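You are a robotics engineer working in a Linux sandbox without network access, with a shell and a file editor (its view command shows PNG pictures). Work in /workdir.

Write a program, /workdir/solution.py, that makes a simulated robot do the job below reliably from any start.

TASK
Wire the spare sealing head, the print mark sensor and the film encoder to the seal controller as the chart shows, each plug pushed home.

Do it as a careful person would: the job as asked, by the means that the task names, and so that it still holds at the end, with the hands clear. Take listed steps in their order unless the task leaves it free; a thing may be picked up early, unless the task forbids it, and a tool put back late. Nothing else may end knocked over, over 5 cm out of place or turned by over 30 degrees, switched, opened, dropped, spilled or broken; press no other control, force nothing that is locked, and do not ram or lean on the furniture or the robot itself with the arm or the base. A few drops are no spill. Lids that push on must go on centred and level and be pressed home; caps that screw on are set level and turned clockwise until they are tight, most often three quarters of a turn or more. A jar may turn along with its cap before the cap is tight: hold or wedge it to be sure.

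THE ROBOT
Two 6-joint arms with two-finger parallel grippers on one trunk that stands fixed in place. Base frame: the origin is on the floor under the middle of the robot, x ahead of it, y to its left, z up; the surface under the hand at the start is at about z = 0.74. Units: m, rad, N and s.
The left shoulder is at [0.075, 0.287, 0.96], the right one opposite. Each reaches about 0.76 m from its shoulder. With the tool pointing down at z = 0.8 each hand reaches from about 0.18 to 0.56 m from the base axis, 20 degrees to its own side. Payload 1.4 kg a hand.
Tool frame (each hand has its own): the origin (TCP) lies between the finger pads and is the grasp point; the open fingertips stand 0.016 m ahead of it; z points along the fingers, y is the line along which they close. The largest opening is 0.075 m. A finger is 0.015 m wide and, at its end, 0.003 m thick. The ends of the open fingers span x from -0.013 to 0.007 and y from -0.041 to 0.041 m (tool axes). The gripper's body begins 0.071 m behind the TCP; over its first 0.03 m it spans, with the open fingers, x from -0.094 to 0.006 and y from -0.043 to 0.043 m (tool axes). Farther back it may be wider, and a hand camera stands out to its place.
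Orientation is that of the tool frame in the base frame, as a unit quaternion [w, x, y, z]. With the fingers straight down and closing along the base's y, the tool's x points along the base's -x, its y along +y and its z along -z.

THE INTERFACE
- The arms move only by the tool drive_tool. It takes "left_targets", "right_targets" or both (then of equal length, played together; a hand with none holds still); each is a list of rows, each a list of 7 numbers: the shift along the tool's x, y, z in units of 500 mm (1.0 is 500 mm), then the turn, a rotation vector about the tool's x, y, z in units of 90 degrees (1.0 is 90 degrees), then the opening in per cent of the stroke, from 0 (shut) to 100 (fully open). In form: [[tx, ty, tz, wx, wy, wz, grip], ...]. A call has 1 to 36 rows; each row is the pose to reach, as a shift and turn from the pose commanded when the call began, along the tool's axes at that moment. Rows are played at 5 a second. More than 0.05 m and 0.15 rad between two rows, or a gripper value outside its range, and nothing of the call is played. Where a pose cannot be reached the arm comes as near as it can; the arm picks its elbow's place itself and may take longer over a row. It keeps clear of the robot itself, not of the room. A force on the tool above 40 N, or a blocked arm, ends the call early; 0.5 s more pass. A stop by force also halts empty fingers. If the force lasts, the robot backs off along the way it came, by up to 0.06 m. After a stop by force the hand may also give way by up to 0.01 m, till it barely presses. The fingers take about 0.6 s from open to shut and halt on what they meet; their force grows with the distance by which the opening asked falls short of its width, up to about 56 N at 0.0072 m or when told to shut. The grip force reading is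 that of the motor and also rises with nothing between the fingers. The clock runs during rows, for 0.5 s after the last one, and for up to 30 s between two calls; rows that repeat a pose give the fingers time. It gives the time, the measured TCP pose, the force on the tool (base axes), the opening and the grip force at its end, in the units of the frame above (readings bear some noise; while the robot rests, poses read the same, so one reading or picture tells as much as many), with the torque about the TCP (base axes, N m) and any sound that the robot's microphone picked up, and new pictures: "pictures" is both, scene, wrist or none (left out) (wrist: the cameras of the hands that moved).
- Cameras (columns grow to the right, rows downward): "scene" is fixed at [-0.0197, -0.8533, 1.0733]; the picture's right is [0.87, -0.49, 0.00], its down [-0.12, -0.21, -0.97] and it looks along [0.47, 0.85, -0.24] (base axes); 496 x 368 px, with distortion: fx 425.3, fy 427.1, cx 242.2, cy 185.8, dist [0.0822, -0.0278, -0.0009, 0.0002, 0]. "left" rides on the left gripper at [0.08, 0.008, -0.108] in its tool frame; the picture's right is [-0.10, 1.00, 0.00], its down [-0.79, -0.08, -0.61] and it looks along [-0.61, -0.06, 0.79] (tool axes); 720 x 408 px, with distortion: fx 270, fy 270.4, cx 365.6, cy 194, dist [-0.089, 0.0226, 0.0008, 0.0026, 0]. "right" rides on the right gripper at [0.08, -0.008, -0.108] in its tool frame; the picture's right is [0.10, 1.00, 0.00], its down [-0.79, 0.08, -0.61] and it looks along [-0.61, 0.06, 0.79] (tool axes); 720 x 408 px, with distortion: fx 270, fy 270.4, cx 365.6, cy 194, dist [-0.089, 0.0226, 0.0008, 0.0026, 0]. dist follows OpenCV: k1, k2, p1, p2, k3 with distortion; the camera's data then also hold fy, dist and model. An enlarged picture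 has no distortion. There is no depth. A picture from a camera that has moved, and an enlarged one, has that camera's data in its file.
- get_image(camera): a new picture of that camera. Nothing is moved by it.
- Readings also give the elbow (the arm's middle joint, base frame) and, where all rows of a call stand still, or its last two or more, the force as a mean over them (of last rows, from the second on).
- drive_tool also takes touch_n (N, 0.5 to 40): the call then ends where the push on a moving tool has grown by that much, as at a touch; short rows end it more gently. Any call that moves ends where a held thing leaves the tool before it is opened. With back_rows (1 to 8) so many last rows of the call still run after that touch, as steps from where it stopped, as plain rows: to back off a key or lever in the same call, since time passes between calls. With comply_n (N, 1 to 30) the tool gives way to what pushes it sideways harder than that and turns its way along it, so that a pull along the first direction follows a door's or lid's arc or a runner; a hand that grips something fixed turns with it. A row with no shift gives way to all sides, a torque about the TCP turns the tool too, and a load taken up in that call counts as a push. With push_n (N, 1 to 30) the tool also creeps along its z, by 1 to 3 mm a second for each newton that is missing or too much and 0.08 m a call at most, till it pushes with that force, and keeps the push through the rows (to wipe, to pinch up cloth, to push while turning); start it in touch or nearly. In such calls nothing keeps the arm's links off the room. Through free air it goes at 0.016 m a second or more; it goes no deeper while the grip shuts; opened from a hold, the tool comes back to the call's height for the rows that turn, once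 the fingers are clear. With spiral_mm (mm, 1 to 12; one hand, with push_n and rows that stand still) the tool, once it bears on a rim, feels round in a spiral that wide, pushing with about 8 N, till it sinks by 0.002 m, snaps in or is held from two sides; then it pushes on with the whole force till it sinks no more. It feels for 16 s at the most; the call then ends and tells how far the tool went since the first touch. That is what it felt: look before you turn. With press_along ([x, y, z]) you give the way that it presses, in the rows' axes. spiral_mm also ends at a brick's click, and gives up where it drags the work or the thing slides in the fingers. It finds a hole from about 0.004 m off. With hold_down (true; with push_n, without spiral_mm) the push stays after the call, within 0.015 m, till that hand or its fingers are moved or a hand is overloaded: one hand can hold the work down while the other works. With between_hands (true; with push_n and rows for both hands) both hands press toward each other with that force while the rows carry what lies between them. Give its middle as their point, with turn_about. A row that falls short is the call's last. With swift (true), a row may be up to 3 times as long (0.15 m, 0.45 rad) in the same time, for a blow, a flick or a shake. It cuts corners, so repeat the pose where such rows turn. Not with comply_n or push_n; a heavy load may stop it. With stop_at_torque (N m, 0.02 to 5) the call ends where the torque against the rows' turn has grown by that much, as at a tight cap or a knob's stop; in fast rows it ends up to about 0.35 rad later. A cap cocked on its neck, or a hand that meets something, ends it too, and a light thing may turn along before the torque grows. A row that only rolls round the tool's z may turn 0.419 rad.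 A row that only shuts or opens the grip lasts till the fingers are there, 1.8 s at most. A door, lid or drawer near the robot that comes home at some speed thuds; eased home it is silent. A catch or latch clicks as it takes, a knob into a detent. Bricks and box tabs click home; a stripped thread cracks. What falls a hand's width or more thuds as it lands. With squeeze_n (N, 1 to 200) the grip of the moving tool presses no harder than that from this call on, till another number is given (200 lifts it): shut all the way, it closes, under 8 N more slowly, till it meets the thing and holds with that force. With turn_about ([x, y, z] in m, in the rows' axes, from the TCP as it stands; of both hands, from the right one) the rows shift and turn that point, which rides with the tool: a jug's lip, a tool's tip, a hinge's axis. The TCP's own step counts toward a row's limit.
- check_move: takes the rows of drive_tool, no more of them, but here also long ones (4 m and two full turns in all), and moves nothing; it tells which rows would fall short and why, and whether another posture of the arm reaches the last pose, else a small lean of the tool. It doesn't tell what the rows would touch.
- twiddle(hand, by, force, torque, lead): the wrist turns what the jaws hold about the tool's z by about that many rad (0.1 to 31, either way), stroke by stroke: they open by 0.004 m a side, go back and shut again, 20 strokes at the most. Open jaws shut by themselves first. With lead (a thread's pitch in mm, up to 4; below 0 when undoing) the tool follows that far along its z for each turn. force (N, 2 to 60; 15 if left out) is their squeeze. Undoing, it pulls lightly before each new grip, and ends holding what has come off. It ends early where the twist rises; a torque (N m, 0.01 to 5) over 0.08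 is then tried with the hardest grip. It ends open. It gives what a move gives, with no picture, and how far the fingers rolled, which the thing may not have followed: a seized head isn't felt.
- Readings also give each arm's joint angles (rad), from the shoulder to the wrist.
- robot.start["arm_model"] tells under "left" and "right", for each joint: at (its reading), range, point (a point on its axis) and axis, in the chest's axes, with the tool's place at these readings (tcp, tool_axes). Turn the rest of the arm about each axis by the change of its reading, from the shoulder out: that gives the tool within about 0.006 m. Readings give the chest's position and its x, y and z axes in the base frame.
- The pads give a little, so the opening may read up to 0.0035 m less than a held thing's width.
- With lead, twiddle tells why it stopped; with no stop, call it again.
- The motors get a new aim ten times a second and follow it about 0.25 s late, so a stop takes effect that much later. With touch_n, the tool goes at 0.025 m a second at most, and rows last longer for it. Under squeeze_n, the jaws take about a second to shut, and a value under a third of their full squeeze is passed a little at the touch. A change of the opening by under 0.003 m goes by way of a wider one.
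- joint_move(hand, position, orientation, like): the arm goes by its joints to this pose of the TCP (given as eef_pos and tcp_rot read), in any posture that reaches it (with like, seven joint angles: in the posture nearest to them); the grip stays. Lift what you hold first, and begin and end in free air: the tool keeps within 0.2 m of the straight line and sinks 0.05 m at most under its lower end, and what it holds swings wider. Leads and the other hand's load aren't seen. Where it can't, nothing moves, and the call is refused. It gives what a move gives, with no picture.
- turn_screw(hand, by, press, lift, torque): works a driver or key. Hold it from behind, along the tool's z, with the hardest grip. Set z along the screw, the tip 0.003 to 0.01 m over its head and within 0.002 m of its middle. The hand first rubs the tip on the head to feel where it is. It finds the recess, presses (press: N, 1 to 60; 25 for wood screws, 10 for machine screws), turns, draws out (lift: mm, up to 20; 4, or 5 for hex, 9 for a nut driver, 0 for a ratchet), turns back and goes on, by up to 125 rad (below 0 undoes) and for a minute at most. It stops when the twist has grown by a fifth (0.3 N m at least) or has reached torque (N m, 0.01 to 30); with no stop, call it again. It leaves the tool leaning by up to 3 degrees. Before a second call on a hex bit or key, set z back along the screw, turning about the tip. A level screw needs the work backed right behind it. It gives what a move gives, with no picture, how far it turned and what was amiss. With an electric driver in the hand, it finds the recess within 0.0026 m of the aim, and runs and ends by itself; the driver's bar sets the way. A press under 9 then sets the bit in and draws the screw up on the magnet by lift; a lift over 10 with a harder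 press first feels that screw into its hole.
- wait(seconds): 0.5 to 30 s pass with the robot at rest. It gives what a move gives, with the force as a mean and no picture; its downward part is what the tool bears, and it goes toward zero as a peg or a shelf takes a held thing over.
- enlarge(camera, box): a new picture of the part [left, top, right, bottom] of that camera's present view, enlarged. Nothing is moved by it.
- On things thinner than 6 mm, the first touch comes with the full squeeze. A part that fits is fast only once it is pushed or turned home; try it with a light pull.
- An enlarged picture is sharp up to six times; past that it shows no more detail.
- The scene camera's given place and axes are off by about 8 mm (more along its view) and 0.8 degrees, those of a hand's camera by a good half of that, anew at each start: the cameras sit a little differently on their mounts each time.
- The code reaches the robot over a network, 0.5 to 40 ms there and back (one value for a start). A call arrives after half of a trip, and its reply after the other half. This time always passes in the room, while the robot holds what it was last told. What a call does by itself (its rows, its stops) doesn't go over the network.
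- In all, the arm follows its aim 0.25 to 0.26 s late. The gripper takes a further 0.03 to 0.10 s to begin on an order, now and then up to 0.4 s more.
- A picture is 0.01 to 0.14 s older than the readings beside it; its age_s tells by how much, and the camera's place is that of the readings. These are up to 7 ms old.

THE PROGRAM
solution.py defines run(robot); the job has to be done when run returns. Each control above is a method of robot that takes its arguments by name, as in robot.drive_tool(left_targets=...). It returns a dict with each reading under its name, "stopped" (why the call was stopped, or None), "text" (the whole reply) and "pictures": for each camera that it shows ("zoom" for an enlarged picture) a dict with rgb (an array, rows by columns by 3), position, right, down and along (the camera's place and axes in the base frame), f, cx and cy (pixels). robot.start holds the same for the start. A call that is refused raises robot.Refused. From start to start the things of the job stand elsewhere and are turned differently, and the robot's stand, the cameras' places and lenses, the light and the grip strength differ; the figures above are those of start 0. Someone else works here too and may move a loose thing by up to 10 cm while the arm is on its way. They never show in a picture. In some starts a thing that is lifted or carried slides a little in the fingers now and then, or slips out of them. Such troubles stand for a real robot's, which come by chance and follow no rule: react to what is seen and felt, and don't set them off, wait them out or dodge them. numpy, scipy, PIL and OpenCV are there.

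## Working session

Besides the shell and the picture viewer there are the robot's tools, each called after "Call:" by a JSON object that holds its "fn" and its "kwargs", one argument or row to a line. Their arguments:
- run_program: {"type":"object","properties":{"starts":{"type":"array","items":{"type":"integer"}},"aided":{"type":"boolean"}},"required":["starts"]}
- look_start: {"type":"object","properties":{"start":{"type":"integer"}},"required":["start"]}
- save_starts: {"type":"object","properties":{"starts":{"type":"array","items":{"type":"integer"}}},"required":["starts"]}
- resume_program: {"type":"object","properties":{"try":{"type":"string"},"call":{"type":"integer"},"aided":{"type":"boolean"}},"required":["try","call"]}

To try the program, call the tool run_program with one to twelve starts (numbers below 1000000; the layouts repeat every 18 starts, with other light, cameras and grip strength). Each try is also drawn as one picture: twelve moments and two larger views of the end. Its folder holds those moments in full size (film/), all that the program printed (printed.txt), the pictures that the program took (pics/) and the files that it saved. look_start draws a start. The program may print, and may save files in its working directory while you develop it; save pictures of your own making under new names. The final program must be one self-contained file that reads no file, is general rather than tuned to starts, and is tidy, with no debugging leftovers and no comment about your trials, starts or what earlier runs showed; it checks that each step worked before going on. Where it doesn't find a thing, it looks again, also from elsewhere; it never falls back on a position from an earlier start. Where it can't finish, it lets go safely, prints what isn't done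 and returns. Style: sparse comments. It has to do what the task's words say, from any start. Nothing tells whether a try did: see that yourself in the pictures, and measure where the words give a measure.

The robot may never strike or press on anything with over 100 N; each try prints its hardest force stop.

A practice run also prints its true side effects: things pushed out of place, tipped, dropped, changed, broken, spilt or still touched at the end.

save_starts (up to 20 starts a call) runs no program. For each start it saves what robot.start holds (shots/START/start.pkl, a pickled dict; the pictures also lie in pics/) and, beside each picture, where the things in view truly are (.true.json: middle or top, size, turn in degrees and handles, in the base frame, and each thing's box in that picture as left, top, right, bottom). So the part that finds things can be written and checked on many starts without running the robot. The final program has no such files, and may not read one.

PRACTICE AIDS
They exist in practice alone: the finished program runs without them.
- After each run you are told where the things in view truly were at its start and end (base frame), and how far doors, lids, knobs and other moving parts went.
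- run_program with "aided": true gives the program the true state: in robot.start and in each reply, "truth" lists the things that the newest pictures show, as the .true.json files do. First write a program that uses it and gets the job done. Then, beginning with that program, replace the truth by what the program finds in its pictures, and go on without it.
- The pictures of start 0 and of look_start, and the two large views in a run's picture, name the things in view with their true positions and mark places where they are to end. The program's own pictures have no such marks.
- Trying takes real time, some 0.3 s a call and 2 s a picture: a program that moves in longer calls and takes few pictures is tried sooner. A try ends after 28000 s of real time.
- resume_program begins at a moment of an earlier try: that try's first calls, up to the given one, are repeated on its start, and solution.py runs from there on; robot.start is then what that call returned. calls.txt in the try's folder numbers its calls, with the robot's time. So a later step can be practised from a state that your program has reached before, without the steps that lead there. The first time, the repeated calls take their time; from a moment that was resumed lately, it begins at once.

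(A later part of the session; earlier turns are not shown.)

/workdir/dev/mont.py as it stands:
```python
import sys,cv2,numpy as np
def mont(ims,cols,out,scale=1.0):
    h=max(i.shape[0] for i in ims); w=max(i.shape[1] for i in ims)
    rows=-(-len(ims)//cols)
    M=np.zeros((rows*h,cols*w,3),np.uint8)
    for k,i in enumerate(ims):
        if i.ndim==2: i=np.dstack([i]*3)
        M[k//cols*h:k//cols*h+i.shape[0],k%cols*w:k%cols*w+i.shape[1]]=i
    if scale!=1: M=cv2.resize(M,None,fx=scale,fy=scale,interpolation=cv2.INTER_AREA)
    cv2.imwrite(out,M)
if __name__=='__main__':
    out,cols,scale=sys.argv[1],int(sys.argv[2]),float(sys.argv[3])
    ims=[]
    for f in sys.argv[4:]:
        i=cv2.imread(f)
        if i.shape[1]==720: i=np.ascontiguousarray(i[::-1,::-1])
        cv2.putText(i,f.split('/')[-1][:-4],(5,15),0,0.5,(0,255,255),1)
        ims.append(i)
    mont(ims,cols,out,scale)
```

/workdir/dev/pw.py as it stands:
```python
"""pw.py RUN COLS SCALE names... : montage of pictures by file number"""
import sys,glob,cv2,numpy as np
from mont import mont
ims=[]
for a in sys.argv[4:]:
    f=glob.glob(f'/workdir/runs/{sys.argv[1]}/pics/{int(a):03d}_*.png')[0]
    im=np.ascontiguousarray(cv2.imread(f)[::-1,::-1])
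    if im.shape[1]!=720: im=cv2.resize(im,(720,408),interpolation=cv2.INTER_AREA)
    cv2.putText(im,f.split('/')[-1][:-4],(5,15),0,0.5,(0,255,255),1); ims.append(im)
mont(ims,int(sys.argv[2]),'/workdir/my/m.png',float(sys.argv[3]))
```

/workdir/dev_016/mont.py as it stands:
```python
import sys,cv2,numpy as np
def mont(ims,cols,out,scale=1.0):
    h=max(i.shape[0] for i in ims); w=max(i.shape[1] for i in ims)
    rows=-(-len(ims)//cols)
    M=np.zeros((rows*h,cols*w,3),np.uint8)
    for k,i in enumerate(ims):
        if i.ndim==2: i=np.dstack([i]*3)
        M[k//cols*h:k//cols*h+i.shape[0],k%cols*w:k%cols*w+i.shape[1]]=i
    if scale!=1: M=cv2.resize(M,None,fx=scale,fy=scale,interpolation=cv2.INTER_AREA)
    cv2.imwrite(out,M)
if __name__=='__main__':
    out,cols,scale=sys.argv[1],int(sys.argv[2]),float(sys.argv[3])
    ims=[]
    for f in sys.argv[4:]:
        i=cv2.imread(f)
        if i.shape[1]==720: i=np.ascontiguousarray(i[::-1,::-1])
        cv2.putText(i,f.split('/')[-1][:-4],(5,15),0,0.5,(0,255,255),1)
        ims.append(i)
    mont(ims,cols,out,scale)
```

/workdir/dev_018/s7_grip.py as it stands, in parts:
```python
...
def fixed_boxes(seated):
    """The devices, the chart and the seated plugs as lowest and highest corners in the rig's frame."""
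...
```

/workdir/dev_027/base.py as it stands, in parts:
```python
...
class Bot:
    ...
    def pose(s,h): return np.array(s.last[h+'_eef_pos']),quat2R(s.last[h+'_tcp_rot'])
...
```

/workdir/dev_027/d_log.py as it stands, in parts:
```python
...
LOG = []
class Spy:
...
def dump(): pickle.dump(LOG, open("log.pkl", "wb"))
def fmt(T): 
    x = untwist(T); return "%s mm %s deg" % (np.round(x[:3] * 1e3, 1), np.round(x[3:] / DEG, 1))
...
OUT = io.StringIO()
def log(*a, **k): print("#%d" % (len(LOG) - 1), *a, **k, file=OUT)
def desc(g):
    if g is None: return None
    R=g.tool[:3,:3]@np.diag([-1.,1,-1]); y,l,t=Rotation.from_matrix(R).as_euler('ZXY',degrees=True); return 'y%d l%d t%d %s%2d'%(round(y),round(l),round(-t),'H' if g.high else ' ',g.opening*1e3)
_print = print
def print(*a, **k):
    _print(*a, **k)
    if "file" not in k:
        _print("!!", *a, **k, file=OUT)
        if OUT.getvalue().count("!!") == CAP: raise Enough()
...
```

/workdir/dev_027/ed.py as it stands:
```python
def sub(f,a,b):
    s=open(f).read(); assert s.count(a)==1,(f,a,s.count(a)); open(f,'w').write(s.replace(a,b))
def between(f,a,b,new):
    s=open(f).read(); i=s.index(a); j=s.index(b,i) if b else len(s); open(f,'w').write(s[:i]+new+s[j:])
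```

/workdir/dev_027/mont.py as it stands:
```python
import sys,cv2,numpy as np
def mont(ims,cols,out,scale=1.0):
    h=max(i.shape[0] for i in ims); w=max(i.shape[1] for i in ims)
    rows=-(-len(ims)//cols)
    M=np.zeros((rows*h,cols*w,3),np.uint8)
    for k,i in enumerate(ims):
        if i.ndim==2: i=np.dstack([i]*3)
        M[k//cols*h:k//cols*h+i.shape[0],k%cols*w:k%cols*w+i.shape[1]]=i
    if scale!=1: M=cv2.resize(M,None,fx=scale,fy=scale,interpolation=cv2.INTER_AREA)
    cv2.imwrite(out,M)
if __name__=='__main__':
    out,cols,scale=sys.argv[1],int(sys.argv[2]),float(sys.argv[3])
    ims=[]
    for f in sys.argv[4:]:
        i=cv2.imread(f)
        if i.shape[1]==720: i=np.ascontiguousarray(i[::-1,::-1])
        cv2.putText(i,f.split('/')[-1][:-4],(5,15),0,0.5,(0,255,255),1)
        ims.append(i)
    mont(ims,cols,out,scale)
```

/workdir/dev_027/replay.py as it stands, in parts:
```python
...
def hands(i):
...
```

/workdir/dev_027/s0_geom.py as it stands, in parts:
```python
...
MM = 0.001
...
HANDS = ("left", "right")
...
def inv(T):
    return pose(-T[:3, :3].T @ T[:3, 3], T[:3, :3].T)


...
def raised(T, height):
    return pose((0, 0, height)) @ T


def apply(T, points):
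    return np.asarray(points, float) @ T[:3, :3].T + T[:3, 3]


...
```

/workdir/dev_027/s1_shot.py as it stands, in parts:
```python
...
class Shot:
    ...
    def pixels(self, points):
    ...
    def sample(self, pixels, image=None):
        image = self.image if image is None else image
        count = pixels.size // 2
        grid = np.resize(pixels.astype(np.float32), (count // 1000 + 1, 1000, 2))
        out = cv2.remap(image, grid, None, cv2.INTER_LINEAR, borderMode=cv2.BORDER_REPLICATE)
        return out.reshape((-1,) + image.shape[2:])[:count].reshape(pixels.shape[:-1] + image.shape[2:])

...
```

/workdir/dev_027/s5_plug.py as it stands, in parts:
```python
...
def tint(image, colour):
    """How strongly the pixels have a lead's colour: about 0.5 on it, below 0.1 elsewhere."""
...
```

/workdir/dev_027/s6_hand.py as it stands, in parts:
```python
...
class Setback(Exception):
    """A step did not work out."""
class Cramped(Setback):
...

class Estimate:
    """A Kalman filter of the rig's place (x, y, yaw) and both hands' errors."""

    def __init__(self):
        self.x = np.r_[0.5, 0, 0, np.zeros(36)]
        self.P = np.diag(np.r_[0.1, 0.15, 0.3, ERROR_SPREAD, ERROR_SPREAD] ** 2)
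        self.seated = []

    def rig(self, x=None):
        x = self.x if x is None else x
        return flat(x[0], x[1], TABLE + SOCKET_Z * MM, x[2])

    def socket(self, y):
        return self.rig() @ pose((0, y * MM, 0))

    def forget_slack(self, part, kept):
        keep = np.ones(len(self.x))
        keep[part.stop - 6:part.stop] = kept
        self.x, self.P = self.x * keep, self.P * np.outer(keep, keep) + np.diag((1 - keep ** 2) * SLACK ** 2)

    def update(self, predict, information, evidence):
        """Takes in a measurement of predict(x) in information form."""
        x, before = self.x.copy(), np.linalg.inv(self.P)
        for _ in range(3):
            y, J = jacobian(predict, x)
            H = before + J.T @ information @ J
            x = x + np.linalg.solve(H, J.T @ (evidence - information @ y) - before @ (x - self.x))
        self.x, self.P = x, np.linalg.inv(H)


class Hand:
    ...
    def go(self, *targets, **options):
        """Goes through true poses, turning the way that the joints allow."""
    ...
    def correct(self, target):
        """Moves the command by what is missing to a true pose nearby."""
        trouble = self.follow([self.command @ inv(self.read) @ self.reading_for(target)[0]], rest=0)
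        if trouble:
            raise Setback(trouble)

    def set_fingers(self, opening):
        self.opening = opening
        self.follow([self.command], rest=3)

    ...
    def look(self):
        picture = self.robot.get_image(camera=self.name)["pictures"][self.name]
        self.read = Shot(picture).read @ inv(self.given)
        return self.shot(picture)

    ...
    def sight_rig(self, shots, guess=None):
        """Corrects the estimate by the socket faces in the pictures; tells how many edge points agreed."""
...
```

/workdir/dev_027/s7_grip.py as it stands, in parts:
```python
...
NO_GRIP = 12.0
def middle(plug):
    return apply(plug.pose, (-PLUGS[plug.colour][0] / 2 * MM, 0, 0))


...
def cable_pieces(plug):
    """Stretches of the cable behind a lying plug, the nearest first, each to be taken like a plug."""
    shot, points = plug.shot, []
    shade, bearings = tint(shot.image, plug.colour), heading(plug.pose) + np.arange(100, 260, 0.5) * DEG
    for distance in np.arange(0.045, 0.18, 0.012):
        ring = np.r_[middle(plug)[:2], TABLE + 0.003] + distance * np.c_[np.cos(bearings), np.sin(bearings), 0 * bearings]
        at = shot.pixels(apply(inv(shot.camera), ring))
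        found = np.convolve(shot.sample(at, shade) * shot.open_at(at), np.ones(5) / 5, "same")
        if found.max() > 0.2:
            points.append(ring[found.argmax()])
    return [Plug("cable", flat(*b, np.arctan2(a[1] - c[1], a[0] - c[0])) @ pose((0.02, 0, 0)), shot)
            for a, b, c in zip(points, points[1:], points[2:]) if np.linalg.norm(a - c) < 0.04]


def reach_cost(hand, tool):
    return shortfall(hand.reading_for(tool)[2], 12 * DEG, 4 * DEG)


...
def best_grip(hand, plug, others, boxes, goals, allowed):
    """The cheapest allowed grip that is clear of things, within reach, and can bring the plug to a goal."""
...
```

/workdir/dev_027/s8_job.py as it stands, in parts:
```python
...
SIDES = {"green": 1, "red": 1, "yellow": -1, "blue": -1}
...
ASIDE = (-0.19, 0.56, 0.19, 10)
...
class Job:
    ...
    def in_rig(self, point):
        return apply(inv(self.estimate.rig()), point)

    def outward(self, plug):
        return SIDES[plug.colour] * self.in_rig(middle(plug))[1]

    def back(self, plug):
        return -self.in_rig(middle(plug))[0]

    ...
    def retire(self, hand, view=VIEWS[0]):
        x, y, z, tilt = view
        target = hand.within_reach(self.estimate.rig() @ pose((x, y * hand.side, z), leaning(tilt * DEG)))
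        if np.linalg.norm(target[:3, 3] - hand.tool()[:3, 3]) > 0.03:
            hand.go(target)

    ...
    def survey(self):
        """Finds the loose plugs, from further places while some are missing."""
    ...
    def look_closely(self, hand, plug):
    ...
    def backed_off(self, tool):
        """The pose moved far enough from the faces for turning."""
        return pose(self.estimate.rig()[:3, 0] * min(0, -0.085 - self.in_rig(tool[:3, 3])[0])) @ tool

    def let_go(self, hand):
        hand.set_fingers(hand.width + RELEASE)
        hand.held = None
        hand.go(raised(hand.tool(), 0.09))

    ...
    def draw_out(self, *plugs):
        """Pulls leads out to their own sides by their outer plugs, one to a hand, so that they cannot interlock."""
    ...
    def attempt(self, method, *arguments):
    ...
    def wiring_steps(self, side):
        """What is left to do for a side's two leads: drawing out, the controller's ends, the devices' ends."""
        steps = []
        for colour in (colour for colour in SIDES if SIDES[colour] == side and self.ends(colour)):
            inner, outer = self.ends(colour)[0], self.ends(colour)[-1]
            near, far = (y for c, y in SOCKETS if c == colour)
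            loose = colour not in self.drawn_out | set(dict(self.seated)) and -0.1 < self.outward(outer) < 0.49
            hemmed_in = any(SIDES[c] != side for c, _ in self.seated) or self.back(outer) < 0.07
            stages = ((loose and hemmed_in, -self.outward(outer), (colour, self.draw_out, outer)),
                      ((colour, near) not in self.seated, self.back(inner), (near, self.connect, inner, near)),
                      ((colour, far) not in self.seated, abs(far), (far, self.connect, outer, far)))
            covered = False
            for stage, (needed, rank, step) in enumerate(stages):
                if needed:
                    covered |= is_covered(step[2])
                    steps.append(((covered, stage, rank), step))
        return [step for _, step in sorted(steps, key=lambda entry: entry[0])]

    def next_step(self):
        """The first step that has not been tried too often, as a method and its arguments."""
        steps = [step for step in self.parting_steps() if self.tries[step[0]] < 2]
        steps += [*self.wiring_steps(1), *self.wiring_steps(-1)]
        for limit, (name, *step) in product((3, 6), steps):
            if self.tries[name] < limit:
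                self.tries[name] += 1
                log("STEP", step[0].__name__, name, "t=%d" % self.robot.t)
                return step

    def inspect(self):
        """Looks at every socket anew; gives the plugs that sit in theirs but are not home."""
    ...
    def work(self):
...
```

View /workdir/my/m.png

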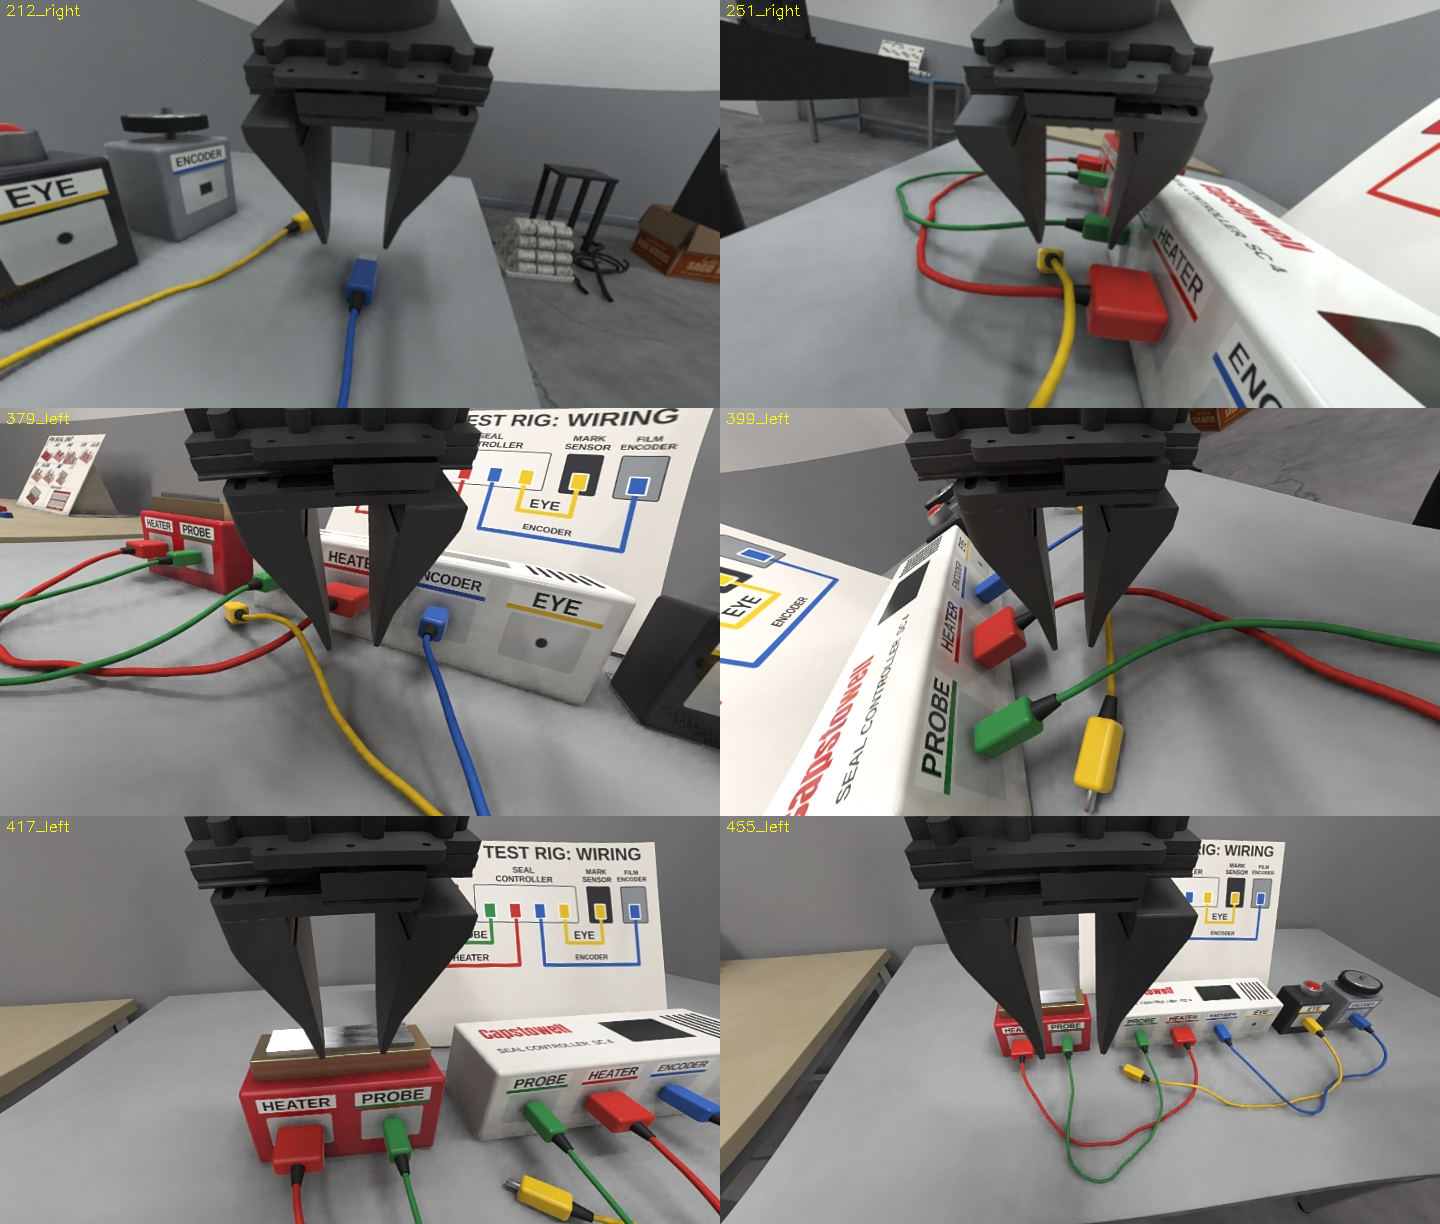

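```bash
cd /workdir/runs; for r in 027_start90015 027_start5289; do ls $r/pics/*.png | grep -v zoom | xargs -n1 basename | sed 's/.png//; s/_left/L/; s/_right/R/' | tr '\n' ' '; echo; done
```

```text
000L 000R 000_scene 002L 006L 011R 014R 020L 021R 025L 039L 040R 043R 050L 070L 071R 075L 082L 085L 093L 100L 105L 113L 118L 123L 131L 134L 137L 145L 151L 158L 161L 177L 178R 181L 187L 190L 194L 201L 207L 208R 212L 218L 222L 225L 233L 239L 240R 243L 248L 251L 256L 264L 269L 270R 273L 279L 282L 289L 295L 302L 307L 308R 311R 322L 323R 326R 332R 335R 339R 346R 351L 352R 355R 361R 364R 367R 371R 379R 384L 385R 387R 393R 397R 401R 408R 413L 414R 416R 422R 425R 428R 435R 441L 446L 451R 455R 
000L 000R 000_scene 002L 006L 011R 014R 020L 021R 025L 038L 039R 042R 049L 069L 070R 074L 081L 084L 090L 098L 103L 104R 109R 115R 118R 121R 129R 135R 143R 148R 153R 160R 168R 175R 181R 188R 195R 200R 203R 207R 215R 227L 228R 230L 237L 240L 245L 253L 260L 267L 274L 281L 286L 294L 301L 307L 315L 320L 327L 330L 338L 343L 344R 346L 353L 356L 360L 364L 372L 377L 378R 381L 386L 389L 392L 399L 405L 406R 408R 419L 420R 422R 428R 432R 437R 444R 449L 450R 453R 458R 461R 464R 471R 477L 478R 480R 486R 489R 495R 502R 510R 514R 521R 526L 527R 529R 536R 539R 546R 550R 556R 563R 570L 574L 579R 583R 
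```

View /workdir/runs/027_start90015/film.png

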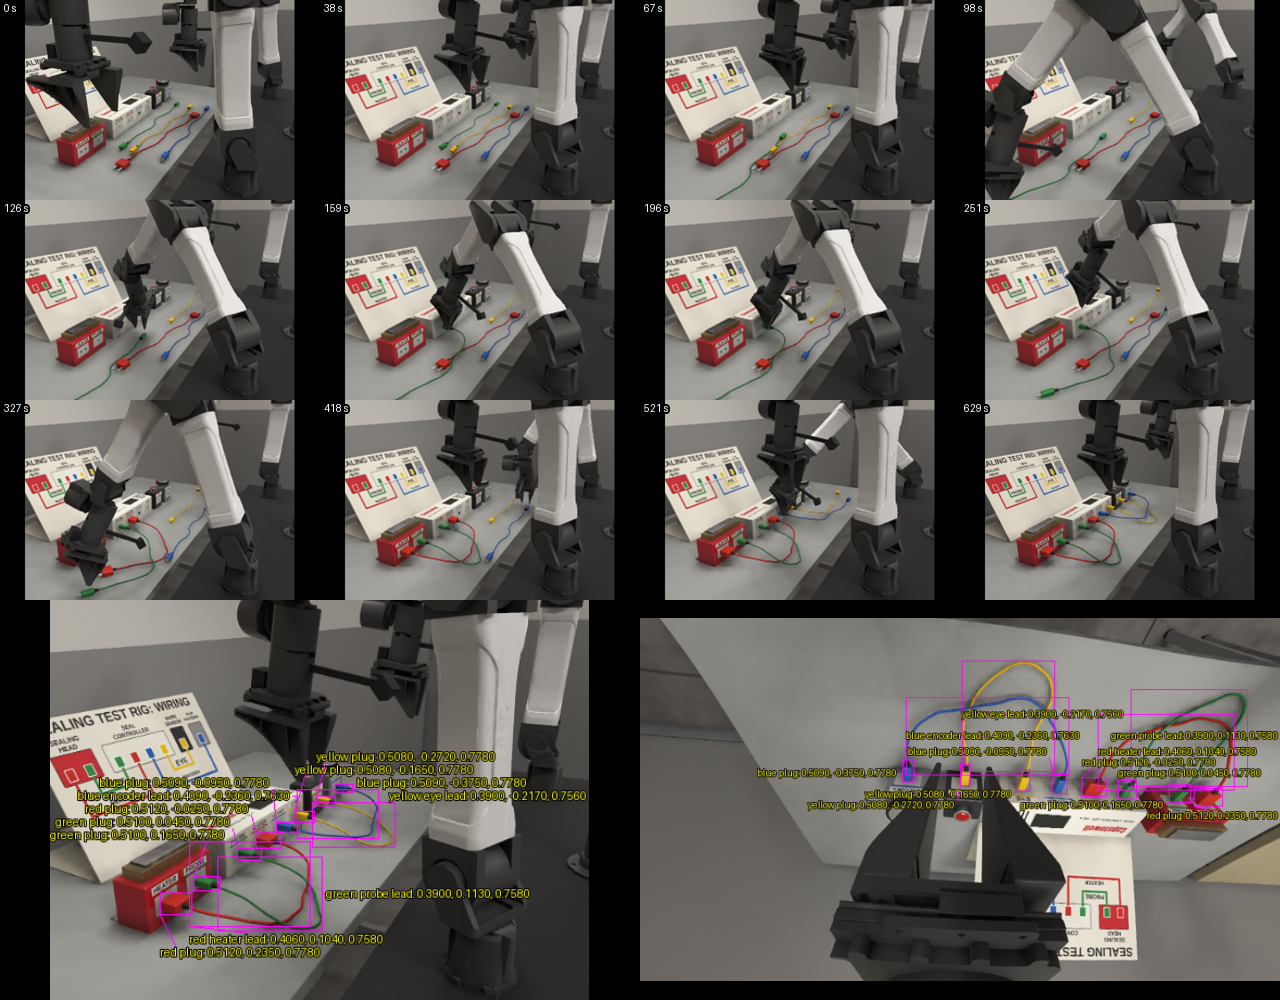

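```bash
cd /workdir/dev; python pw.py 027_start90015 3 0.66 83 86 94 101 106 114 119 124 135 146 159 162 191 195 202 && echo ok
```

```text
ok
```

View /workdir/my/m.png

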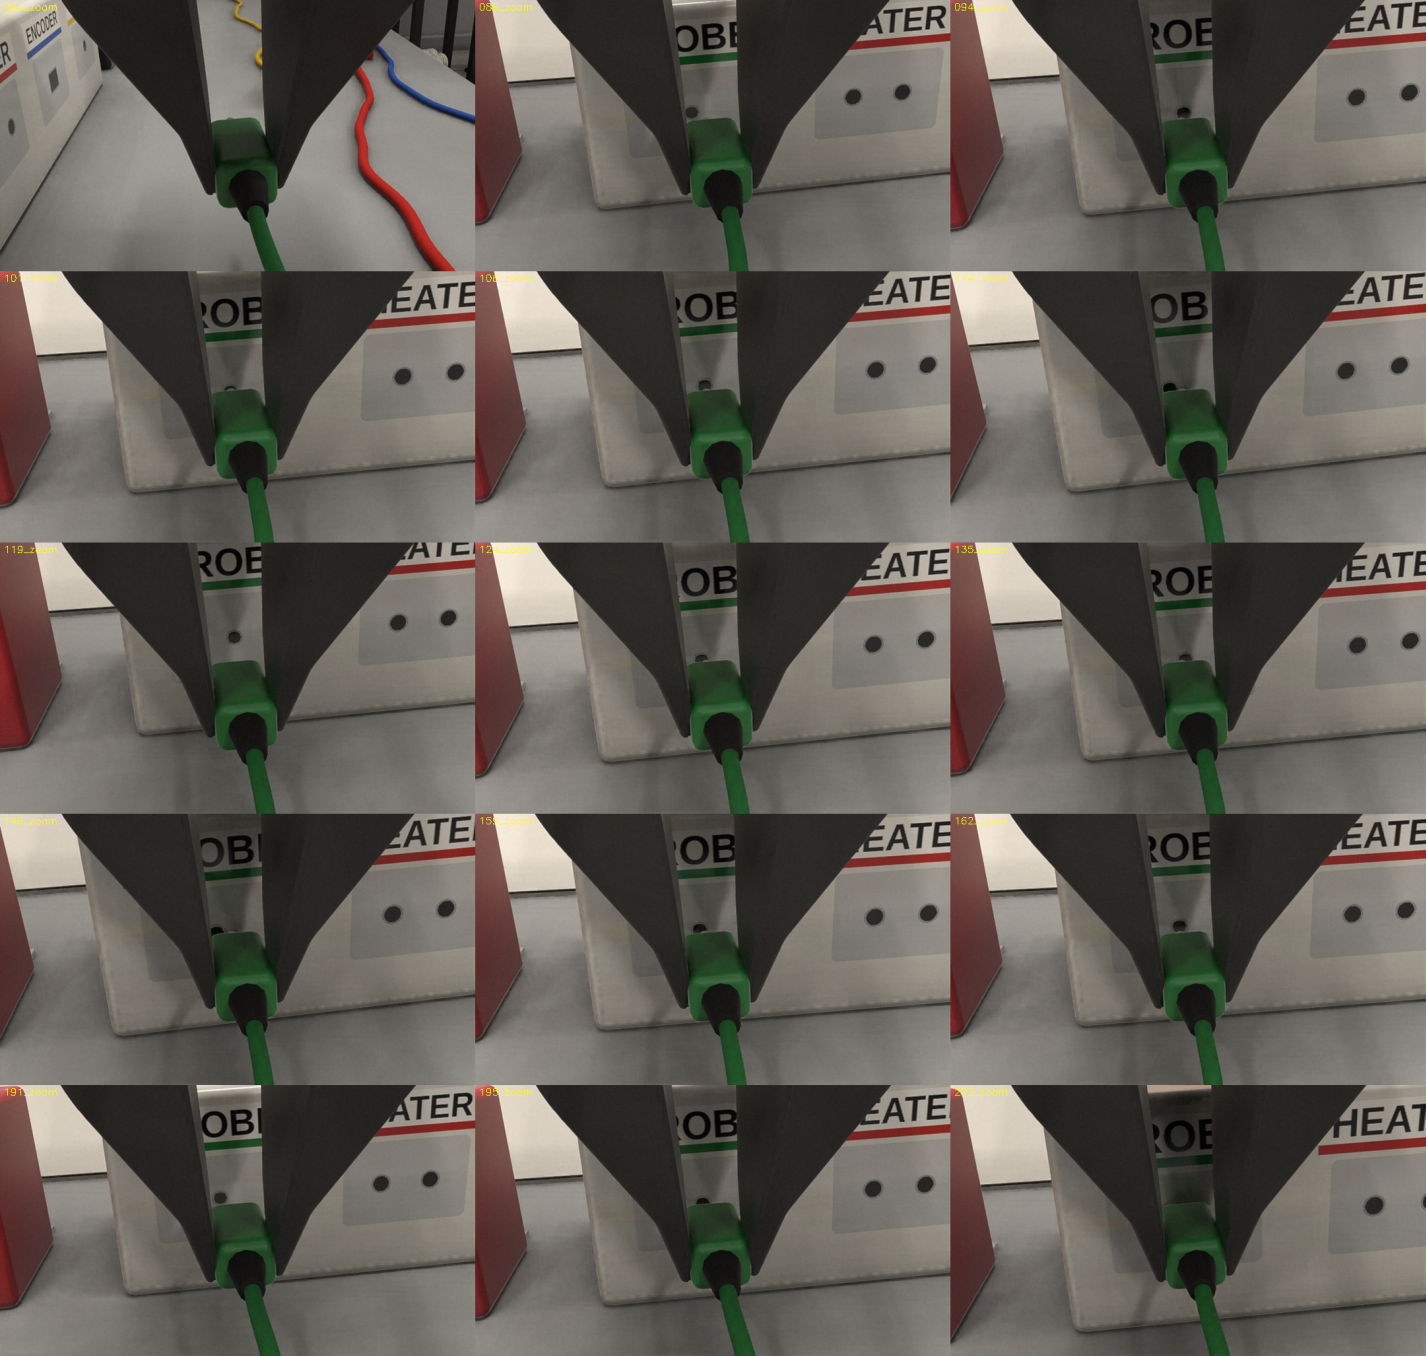

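```bash
cd /workdir/dev; cat ed.py build.sh; grep -n "Cramped" s*.py; grep -n -A22 "def tug" s8_job.py | head -50; grep -n "log(" s8_job.py | head -40; sed -n 140,175p ../runs/027_start5232/calls.txt; ls; cat d_test2.py
```

```text
def sub(f,a,b):
    s=open(f).read(); assert s.count(a)==1,(f,a,s.count(a)); open(f,'w').write(s.replace(a,b))
def between(f,a,b,new):
    s=open(f).read(); i=s.index(a); j=s.index(b,i) if b else len(s); open(f,'w').write(s[:i]+new+s[j:])
#!/bin/bash
cd /workdir/dev; cat s[0-9]_*.py "$@" > ../solution.py; python -m py_compile ../solution.py && wc -l ../solution.py
s6_hand.py:16:class Cramped(Setback):
s8_job.py:160:                raise Cramped(plug)
s8_job.py:459:            if isinstance(setback, Cramped):
249:    def tug(self, plug):
250-        """Pulls a cramped plug toward the open table by its cable."""
251-        self.tries["tug", plug.colour] += 1
252-        hand, options = self.hands[SIDES[plug.colour] if self.outward(plug) > -0.1 else -SIDES[plug.colour]], []
253-        away = self.estimate.rig()[:3, 0] * np.clip(self.back(plug) - 0.11, -0.07, 0.07)
254-        for rank, piece in enumerate(cable_pieces(plug)):
255-            pull = pose(away - 0.03 * piece.pose[:3, 0])
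256-            cost, grip = best_grip(hand, piece, self.plugs, fixed_boxes(self.seated), [(0, pull @ piece.pose)],
257-                                   lambda grip: not grip.high)
258-            if grip is not None:
259-                options.append((cost + rank / 2, piece.pose @ grip.tool, grip.opening, pull))
260-                log("  tug", rank, "%.1f" % cost, desc(grip), (self.in_rig(piece.pose[:3, 3]) * 1e3).round())
261-        if not options:
262-            raise Setback("there is no room to take the cable")
263-        _, tool, opening, pull = min(options, key=lambda option: option[0])
264-        self.retire(self.hands[-hand.side], ASIDE)
265-        hand.opening = opening
266-        hand.go(raised(tool, 0.09), raised(tool, 0.03))
267-        hand.sight_rig([hand.look()])
268-        hand.go(raised(tool, 0.025), tool, step=0.012)
269-        for depth in (0.001, 0.004, 0.007):
270-            hand.correct(raised(tool, -depth))
271-            hand.set_fingers(0)
99:            log("survey", " ".join("%s(%d,%d,%d)" % (p.colour[0], *(self.in_rig(middle(p))[:2] * [-1e3, 1e3]), heading(p.pose) / DEG) for p in self.plugs), "doubt" * int(doubtful))
115:                log("  close %.2f" % agreed, len(near), fmt(inv(plug.pose) @ wide.camera @ seen))
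131:        log("    held %.2f" % agreed, fmt(inv(hand.held) @ seen), end="")
170:                log("  grip %.1f" % cost, hand.name, desc(grip))
186:        log("  down miss", (miss * 1e3).round(1))
192:        log("  width %.1f" % (spare * 1e3))
260:                log("  tug", rank, "%.1f" % cost, desc(grip), (self.in_rig(piece.pose[:3, 3]) * 1e3).round())
272:            log("  cable width %.1f" % (hand.width * 1e3), ((tool[:3, 3] - hand.tool()[:3, 3]) * 1e3).round(1))
323:        log(" rig", "tip", (self.tip(hand, y) * 1e3).round(1), (rotvec((inv(self.estimate.socket(y)) @ hand.camera() @ hand.held)[:3, :3]) / DEG).round(1))
331:        log("  hold", fmt(hand.hold() @ pose(turn=leaning(30 * DEG).T)), "room %.1f" % (room * 1e3))
360:        log("    press", forces, "tip %.1f" % (self.tip(hand)[0] * 1e3), "snap" * hand.snapped)
501:                log("STEP", step[0].__name__, name, "t=%d" % self.robot.t)
519:                log("inspect", colour, y, "%.2f" % agreed, fmt(inv(home) @ seen))
140 219.8 s enlarge
141 222.1 s drive_tool
142 223.0 s drive_tool
143 223.7 s drive_tool
144 224.7 s drive_tool
145 228.4 s drive_tool
146 228.4 s get_image
147 228.5 s enlarge
148 231.3 s drive_tool
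149 232.7 s drive_tool
150 235.1 s drive_tool
151 237.9 s drive_tool
152 237.9 s get_image
153 242.4 s get_image
154 251.4 s drive_tool
155 251.4 s get_image
156 253.7 s enlarge
157 255.9 s drive_tool
158 256.7 s drive_tool
159 258.2 s drive_tool
160 259.6 s drive_tool
161 259.6 s get_image
162 259.7 s enlarge
163 264.4 s drive_tool
164 264.4 s get_image
165 264.5 s enlarge
166 266.8 s drive_tool
167 267.6 s drive_tool
168 267.6 s get_image
169 267.6 s enlarge
170 269.8 s drive_tool
171 270.8 s drive_tool
172 271.7 s drive_tool
173 272.6 s drive_tool
174 276.8 s drive_tool
175 276.8 s get_image
base.py
build.sh
cal0.pkl
d_log.py
d_sync.py
d_test.py
d_test2.py
d_tug.py
e1.py
e2.py
e3.py
e4.py
e5.py
e6.py
e7.py
e8.py
e9.py
e_common.py
ed.py
est0.pkl
est1.pkl
est10.pkl
est11.pkl
est12.pkl
est13.pkl
est14.pkl
est15.pkl
est16.pkl
est17.pkl
est2.pkl
est3.pkl
est4.pkl
est5.pkl
est6.pkl
est7.pkl
est8.pkl
est9.pkl
final.sh
lib.py
mont.py
mount0.pkl
mount1.pkl
mount10.pkl
mount11.pkl
mount12.pkl
mount13.pkl
mount14.pkl
mount15.pkl
mount16.pkl
mount17.pkl
mount2.pkl
mount3.pkl
mount4.pkl
mount5.pkl
mount6.pkl
mount7.pkl
mount8.pkl
mount9.pkl
pc.py
pv.py
pw.py
rec_017_start0.pkl
rec_017_start2.pkl
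rec_017_start9.pkl
rect.py
rep.py
replay.py
rig0.pkl
rig1.pkl
s0_geom.py
s1_shot.py
s2_rig.py
s3_kin.py
s4_fingers.py
s5_plug.py
s6_hand.py
s7_grip.py
s8_job.py
s9_run.py
stats.py
t1.py
t10.py
t11.py
t12.py
t13.py
t14.py
t15.py
t16.py
t17.py
t18.py
t19.py
t2.py
t20.py
t21.py
t22.py
t23.py
t24.py
t25.py
t26.py
t27.py
t28.py
t29.py
t3.py
t30.py
t31.py
t32.py
t33.py
t34.py
t35.py
t36.py
t37.py
t38.py
t39.py
t4.py
t40.py
t5.py
t6.py
t7.py
t8.py
t9.py
tr.sh
_push = Job.push_home
FORCED = []
def _push_home(self, hand, y, line):
    if hand not in FORCED:
        FORCED.append(hand); log("FORCED block", y)
        self.press(hand, line, [12, 20, 20, 20])
    return _push(self, hand, y, line)
Job.push_home = _push_home
```

```bash
cd /workdir/dev; sed -n 100,120p s8_job.py; sed -n 153,180p s8_job.py; sed -n 268,282p s8_job.py; cat d_tug.py
```

```text
            if len(self.plugs) == sum(wanted.values()) and not doubtful:
                return

    def look_closely(self, hand, plug):
        wide = hand.look()
        hand.sight_rig([wide])
        near = [T for _, T in lying_plugs(wide, plug.colour, self.estimate.rig())
                if np.linalg.norm(T[:3, 3] - plug.pose[:3, 3]) < 0.12]
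        guesses = [inv(wide.camera) @ T for T in near + [plug.pose]]
        guesses += [pose(share * guesses[0][:3, 3]) @ guesses[0] for share in (-0.15, 0.15)]
        for guess in guesses:
            seen, agreed = fit_plug(wide, plug.colour, guess, (5, 5, 3, 4, 4, 6))
            if agreed > 0.3:
                close = hand.zoom(wide, apply(seen, (-0.016, 0, 0)), 4)
                seen, agreed = fit_plug(close, plug.colour, seen, (5, 5, 5, 4, 4, 6))
                log("  close %.2f" % agreed, len(near), fmt(inv(plug.pose) @ wide.camera @ seen))
                if agreed > 0.38:
                    T, half = wide.camera @ seen, PLUGS[plug.colour][0] / 2 * MM
                    return Plug(plug.colour, flat(*apply(T, (-half, 0, 0)), heading(T)) @ pose((half, 0, 0)), wide)
        raise Setback("the plug is not where it was seen")


    def hover(self, plug, goals, upright):
        """Brings a hand over a plug and settles the grip from there; gives the hand, the grip and the plug as seen."""
        cost, grip, hand = self.choose_hand(plug, goals, upright)
        limit = min(5.5 + 3 * self.tries["tug", plug.colour], NO_GRIP)
        for look in range(4):
            if cost >= limit:
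                raise Cramped(plug)
            if hand.side != SIDES[plug.colour] or self.outward(plug) < 0:
                self.retire(self.hands[-hand.side], ASIDE)
            hand.opening, aimed, looking = grip.opening, plug.pose @ grip.tool, hand
            self.tried_grips[plug.colour].add((hand, grip.angles))
            hand.go(raised(aimed, 0.09), raised(aimed, 0.03))
            self.tried_grips[plug.colour].remove((hand, grip.angles))
            before, plug = plug, self.look_closely(hand, plug)
            if look == 0 or np.linalg.norm(middle(plug) - middle(before)) > 0.012:
                cost, grip, hand = self.choose_hand(plug, goals, upright, hand)
                log("  grip %.1f" % cost, hand.name, desc(grip))
            if cost < limit and hand is looking:
                shift, turn = np.split(untwist(inv(aimed) @ plug.pose @ grip.tool), 2)
                if np.linalg.norm(shift) < 0.02 and np.linalg.norm(turn) < 20 * DEG:
                    return hand, grip, plug
            looking.go(raised(aimed, 0.09))
            if hand is not looking:
                self.retire(looking)
        raise Setback("the plug does not lie still")

    def grasp(self, plug, goals, upright):
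        hand.go(raised(tool, 0.025), tool, step=0.012)
        for depth in (0.001, 0.004, 0.007):
            hand.correct(raised(tool, -depth))
            hand.set_fingers(0)
            log("  cable width %.1f" % (hand.width * 1e3), ((tool[:3, 3] - hand.tool()[:3, 3]) * 1e3).round(1))
            if hand.width > 0.0007:
                with suppress(Setback):
                    hand.go(raised(tool, 0.008), pull @ raised(tool, 0.008), step=0.015)
                break
            hand.set_fingers(opening)
        self.let_go(hand)

    def roll_over(self, hand):
        """Lets go of the held plug so steeply that it comes to lie on its next side, by turns to the left and right."""
        self.tries["roll"] += 1
MODE = []
_ws, _ns, _ps = Job.wiring_steps, Job.next_step, Job.parting_steps
def _steps(self, side):
    if MODE[0] == "tug":
        return [s for s in _ws(self, side) if side == 1 and s[1].__name__ != "draw_out" and s[2].colour == "green"]
    return [s for s in _ws(self, side) if s[2].colour == "blue"]
Job.wiring_steps = _steps
Job.parting_steps = lambda self: _ps(self) if MODE[0] == "tug" else []
def _roll(self, plug):
    self.roll_over(self.pick(plug, [(0, self.estimate.socket(-35))], True))
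def _next(self):
    if not MODE:
        g = self.in_rig(middle(self.ends("green")[-1]))
        MODE.append("tug" if g[0] > -0.04 and g[1] < 0.24 else "roll"); log("MODE", MODE)
    if MODE[0] == "roll" and len(MODE) == 1:
        MODE.append(1); log("STEP roll")
        return self._roll, self.ends("blue")[-1]
    step = _ns(self)
    if step is None: raise Enough()
    return step
Job.next_step, Job._roll = _next, _roll
```

```bash
cd /workdir/dev; cat > e10.py <<'E'
from ed import *
between('s6_hand.py','class Cramped(Setback):','class Estimate','''class Stuck(Setback):
    """A plug cannot be taken where it lies."""

    def __init__(self, reason, plug):
        super().__init__(reason)
        self.plug = plug


''')
J='s8_job.py'
sub(J,'''    def look_closely(self, hand, plug):
        wide''','''    def look_closely(self, hand, plug):
        """The plug as seen from just above it, or None."""
        wide''')
sub(J,'''        raise Setback("the plug is not where it was seen")
''','''        return None
''')
sub(J,'''        limit = min(5.5 + 3 * self.tries["tug", plug.colour], NO_GRIP)
''','''        found, limit = plug, min(5.5 + 3 * self.tries["loosen", plug.colour], NO_GRIP)
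''')
sub(J,'raise Cramped(plug)','raise Stuck("there is no room to take the plug", found)')
sub(J,'''self.look_closely(hand, plug)
''','''self.look_closely(hand, plug)
            if plug is None:
                raise Stuck("the plug does not lie where it was seen", found)
''')
between(J,'    def tug(self, plug):','    def roll_over','''    def loosen(self, stuck):
        """Pulls at a plug that is still where it could not be taken: by the lead's outer end, or else by its cable."""
        self.survey()
        ends = self.ends(stuck.colour)
        plug = next((end for end in ends if np.linalg.norm(middle(end) - middle(stuck)) < 0.03), None)
        if plug is not None:
            self.tries["loosen", plug.colour] += 1
            log("LOOSEN", plug.colour, [round(self.outward(end), 3) for end in ends])
            if self.outward(plug) + 0.15 < self.outward(ends[-1]) < 0.49:
                self.draw_out(ends[-1])
            else:
                self.tug(plug)

    def tug(self, plug):
        """Pulls a plug toward the open table by its cable, which is taken farther back from try to try."""
        farther = self.tries["tug", plug.colour] % 3
        self.tries["tug", plug.colour] += 1
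        hand, options = self.hands[SIDES[plug.colour] if self.outward(plug) > -0.1 else -SIDES[plug.colour]], []
        away = self.estimate.rig()[:3, 0] * np.clip(self.back(plug) - 0.11, -0.07, 0.07)
        for rank, piece in enumerate(cable_pieces(plug)):
            goal = self.backed_off(pose(away - 0.03 * (1 + farther) * piece.pose[:3, 0]) @ piece.pose)
            cost, grip = best_grip(hand, piece, self.plugs, fixed_boxes(self.seated), [(0, goal)],
                                   lambda grip: not grip.high)
            if grip is not None:
                options.append((cost + abs(rank - 6 * farther) / 2, piece, grip, goal))
                log("  tug", rank, "%.1f" % cost, desc(grip), (self.in_rig(piece.pose[:3, 3]) * 1e3).round())
        if not options:
            raise Setback("there is no room to take the cable")
        _, piece, grip, goal = min(options, key=lambda option: option[0])
        self.retire(self.hands[-hand.side], ASIDE)
        hand.opening = grip.opening
        hand.go(*(raised(piece.pose @ grip.tool, height) for height in (0.09, 0.04)))
        shot = hand.look()
        hand.sight_rig([shot])
        tool = on_cable(shot, plug.colour, piece.pose) @ grip.tool
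        log("  recentred", fmt(inv(piece.pose @ grip.tool) @ tool), (self.in_rig(tool[:3, 3]) * 1e3).round())
        hand.go(raised(tool, 0.03), tool, step=0.012)
        for depth in (0.001, 0.004, 0.007):
            hand.correct(raised(tool, -depth))
            hand.set_fingers(0)
            log("  cable width %.1f" % (hand.width * 1e3), ((tool[:3, 3] - hand.tool()[:3, 3]) * 1e3).round(1))
            if hand.width > 0.0007:
                with suppress(Setback):
                    hand.go(raised(tool, 0.015), raised(goal @ grip.tool, 0.015), step=0.015)
                break
            hand.set_fingers(grip.opening)
        self.let_go(hand)

''')
sub(J,'''            if isinstance(setback, Cramped):
                self.attempt(self.tug, setback.plug)''','''            if isinstance(setback, Stuck):
                self.attempt(self.loosen, setback.plug)''')
sub(J,'''            loose = colour not in self.drawn_out | set(dict(self.seated)) and -0.1 < self.outward(outer) < 0.49
            hemmed_in = any(SIDES[c] != side for c, _ in self.seated) or self.back(outer) < 0.07
            stages = ((loose and hemmed_in, -self.outward(outer), (colour, self.draw_out, outer)),
''','''            loose = colour not in dict(self.seated) and -0.1 < self.outward(outer) < 0.49
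            hemmed_in = any(SIDES[c] != side for c, _ in self.seated) or self.back(outer) < 0.07
            caught = inner is outer or hemmed_in and colour not in self.drawn_out
            stages = ((loose and caught, -self.outward(outer), (colour, self.draw_out, outer)),
''')
sub(J,'product((3, 6), steps)','product((3, 6, 9), steps)')
G='s7_grip.py'
sub(G,'np.arange(0.045, 0.18, 0.012)','np.arange(0.045, 0.22, 0.012)')
sub(G,'''def reach_cost(''','''def on_cable(shot, colour, piece):
    """The pose of a stretch of cable, moved sideways to where the picture shows it."""
    offsets = np.arange(-25, 26) * MM
    across = apply(inv(shot.camera) @ piece, [(-0.02, y, 0) for y in offsets])
    found = shot.sample(shot.pixels(across), tint(shot.image, colour)) > 0.2
    if not found.any():
        raise Setback("the cable is not where it was seen")
    return piece @ pose((0, np.median(offsets[found]), 0))


def reach_cost(''')
E
python e10.py && ./final.sh
cat > d_res.py <<'E'


_run = run
def run(robot):
    s = robot.start
    _print(sorted(s.keys())[:60], list(s.get("pictures", {})))
E
./build.sh d_log.py d_res.py; sed -n 176,186p ../runs/027_start5232/calls.txt
```

```text
1565 ../solution.py
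undefined []
long lines []
1629 ../solution.py
176 276.9 s enlarge
177 279.6 s drive_tool
178 281.0 s drive_tool
179 283.0 s drive_tool
180 283.1 s get_image
181 286.6 s get_image
182 294.2 s drive_tool
183 294.2 s get_image
184 296.0 s enlarge
185 298.2 s drive_tool
186 299.7 s drive_tool
```

Call:
{"fn": "resume_program", "kwargs": {
  "try": "027_start5232",
  "call": 180,
  "aided": false
}}

```text
start 5232: the program ran to its end; ended at 283 s after 0 calls; force stops 0; side effects: none; picture: runs/028_start5232/film.png
truly, at the start (base frame, m): green probe lead middle [0.477, -0.014, 0.743]; green plug middle [0.476, 0.211, 0.747], turned 0.0 degrees; green plug middle [0.471, -0.238, 0.747], turned 176.0 degrees; red heater lead middle [0.405, 0.041, 0.743]; red plug middle [0.415, 0.27, 0.748], turned -3.0 degrees; red plug middle [0.395, -0.188, 0.748], turned 177.0 degrees; blue encoder lead middle [0.34, -0.116, 0.743]; blue plug middle [0.311, 0.109, 0.747], turned 7.0 degrees; blue plug middle [0.37, -0.34, 0.747], turned -173.0 degrees; yellow eye lead middle [0.486, -0.152, 0.743]; yellow plug middle [0.496, 0.071, 0.747], turned -3.0 degrees; yellow plug middle [0.481, -0.375, 0.747], turned 177.0 degrees
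truly, at the end (base frame, m): green probe lead middle [0.391, 0.113, 0.758]; green plug middle [0.51, 0.165, 0.778], turned -90.0 degrees; green plug middle [0.51, 0.045, 0.778], turned -90.0 degrees; red heater lead middle [0.407, 0.104, 0.758]; red plug middle [0.513, 0.235, 0.778], turned -90.0 degrees; red plug middle [0.512, -0.025, 0.778], turned -90.0 degrees; blue encoder lead middle [0.34, -0.116, 0.743]; blue plug middle [0.311, 0.109, 0.747], turned 7.0 degrees; blue plug middle [0.37, -0.34, 0.747], turned -173.0 degrees; yellow eye lead middle [0.481, -0.192, 0.758]; yellow plug middle [0.473, 0.019, 0.758], turned 27.0 degrees; yellow plug middle [0.444, -0.41, 0.747], turned 166.0 degrees
['arm_model', 'chest axes', 'chest position', 'left_eef_pos', 'left_elbow', 'left_force', 'left_ft_torque', 'left_grasp_force', 'left_joint angles', 'left_tcp_rot', 'left_width', 'pictures', 'right_eef_pos', 'right_elbow', 'right_force', 'right_ft_torque', 'right_grasp_force', 'right_joint angles', 'right_tcp_rot', 'right_width', 'stopped', 'taken', 'text', 'time'] ['left']
```

```bash
cd /workdir/dev; cat > d_res.py <<'E'


_work = Job.work
def run(robot):
    robot.drive_tool(left_targets=[[0, 0, 0, 0, 0, 0, 100]] * 4, right_targets=[[0, 0, 0, 0, 0, 0, 100]] * 4)
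    model = robot.start["arm_model"]
    pics = {h: robot.get_image(camera=h)["pictures"][h] for h in HANDS}
    spy = Spy(robot); spy.start = dict(robot.start, pictures=pics); LOG[0] = ("start", {}, spy.start)
    job = Job(spy); t = time.time()
    _prep = job.prepare
    def prepare(hand):
        ok = _prep(hand)
        if hand.name == "right":
            job.inspect(); job.drawn_out |= {"yellow", "green"}
        return ok
    job.prepare = prepare
    try:
        job.work()
    except Enough: pass
    finally:
        _print("seated", len(job.seated), "steps", sum(job.tries.values()), "t %d real %d" % (spy.t, time.time() - t))
        open("trace.txt", "w").write(OUT.getvalue()); dump()
E
./build.sh d_log.py d_res.py
python - <<'E'
import glob
F=sorted((int(f.split('/')[-1].split('_')[0]),f.split('/')[-1]) for f in glob.glob('/workdir/runs/027_start5232/pics/*.png'))
F=[f for f in F if f[0]]
C=[l.split() for l in open('/workdir/runs/027_start5232/calls.txt') if 'get_image' in l or 'enlarge' in l]
print(len(F),len(C))
for f,c in zip(F,C):
    if f[0] in(126,127,210,354,355,414): print(f,c)
E
```

```text
1645 ../solution.py
178 178
(126, '126_left.png') ['106', '172.1', 's', 'get_image']
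(127, '127_right.png') ['107', '176.1', 's', 'get_image']
(210, '210_right.png') ['181', '286.6', 's', 'get_image']
(354, '354_left.png') ['314', '547.3', 's', 'get_image']
(355, '355_right.png') ['315', '548.9', 's', 'get_image']
(414, '414_left.png') ['371', '700.1', 's', 'get_image']
```

Call:
{"fn": "resume_program", "kwargs": {
  "try": "027_start5232",
  "call": 180,
  "aided": false
}}

```text
start 5232: the program ran to its end; ended at 633 s after 277 calls; force stops 0; side effects: none; picture: runs/029_start5232/film.png
truly, at the start (base frame, m): green probe lead middle [0.477, -0.014, 0.743]; green plug middle [0.476, 0.211, 0.747], turned 0.0 degrees; green plug middle [0.471, -0.238, 0.747], turned 176.0 degrees; red heater lead middle [0.405, 0.041, 0.743]; red plug middle [0.415, 0.27, 0.748], turned -3.0 degrees; red plug middle [0.395, -0.188, 0.748], turned 177.0 degrees; blue encoder lead middle [0.34, -0.116, 0.743]; blue plug middle [0.311, 0.109, 0.747], turned 7.0 degrees; blue plug middle [0.37, -0.34, 0.747], turned -173.0 degrees; yellow eye lead middle [0.486, -0.152, 0.743]; yellow plug middle [0.496, 0.071, 0.747], turned -3.0 degrees; yellow plug middle [0.481, -0.375, 0.747], turned 177.0 degrees
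truly, at the end (base frame, m): green probe lead middle [0.391, 0.113, 0.758]; green plug middle [0.51, 0.165, 0.778], turned -90.0 degrees; green plug middle [0.51, 0.045, 0.778], turned -90.0 degrees; red heater lead middle [0.407, 0.104, 0.758]; red plug middle [0.513, 0.235, 0.778], turned -90.0 degrees; red plug middle [0.512, -0.025, 0.778], turned -90.0 degrees; blue encoder lead middle [0.41, -0.235, 0.763]; blue plug middle [0.509, -0.095, 0.778], turned -90.0 degrees; blue plug middle [0.509, -0.375, 0.778], turned -90.0 degrees; yellow eye lead middle [0.391, -0.205, 0.757]; yellow plug middle [0.508, -0.165, 0.778], turned -90.0 degrees; yellow plug middle [0.508, -0.272, 0.778], turned -90.0 degrees
Setback: there is no room to take the plug.
seated 8 steps 7 t 633 real 716
```

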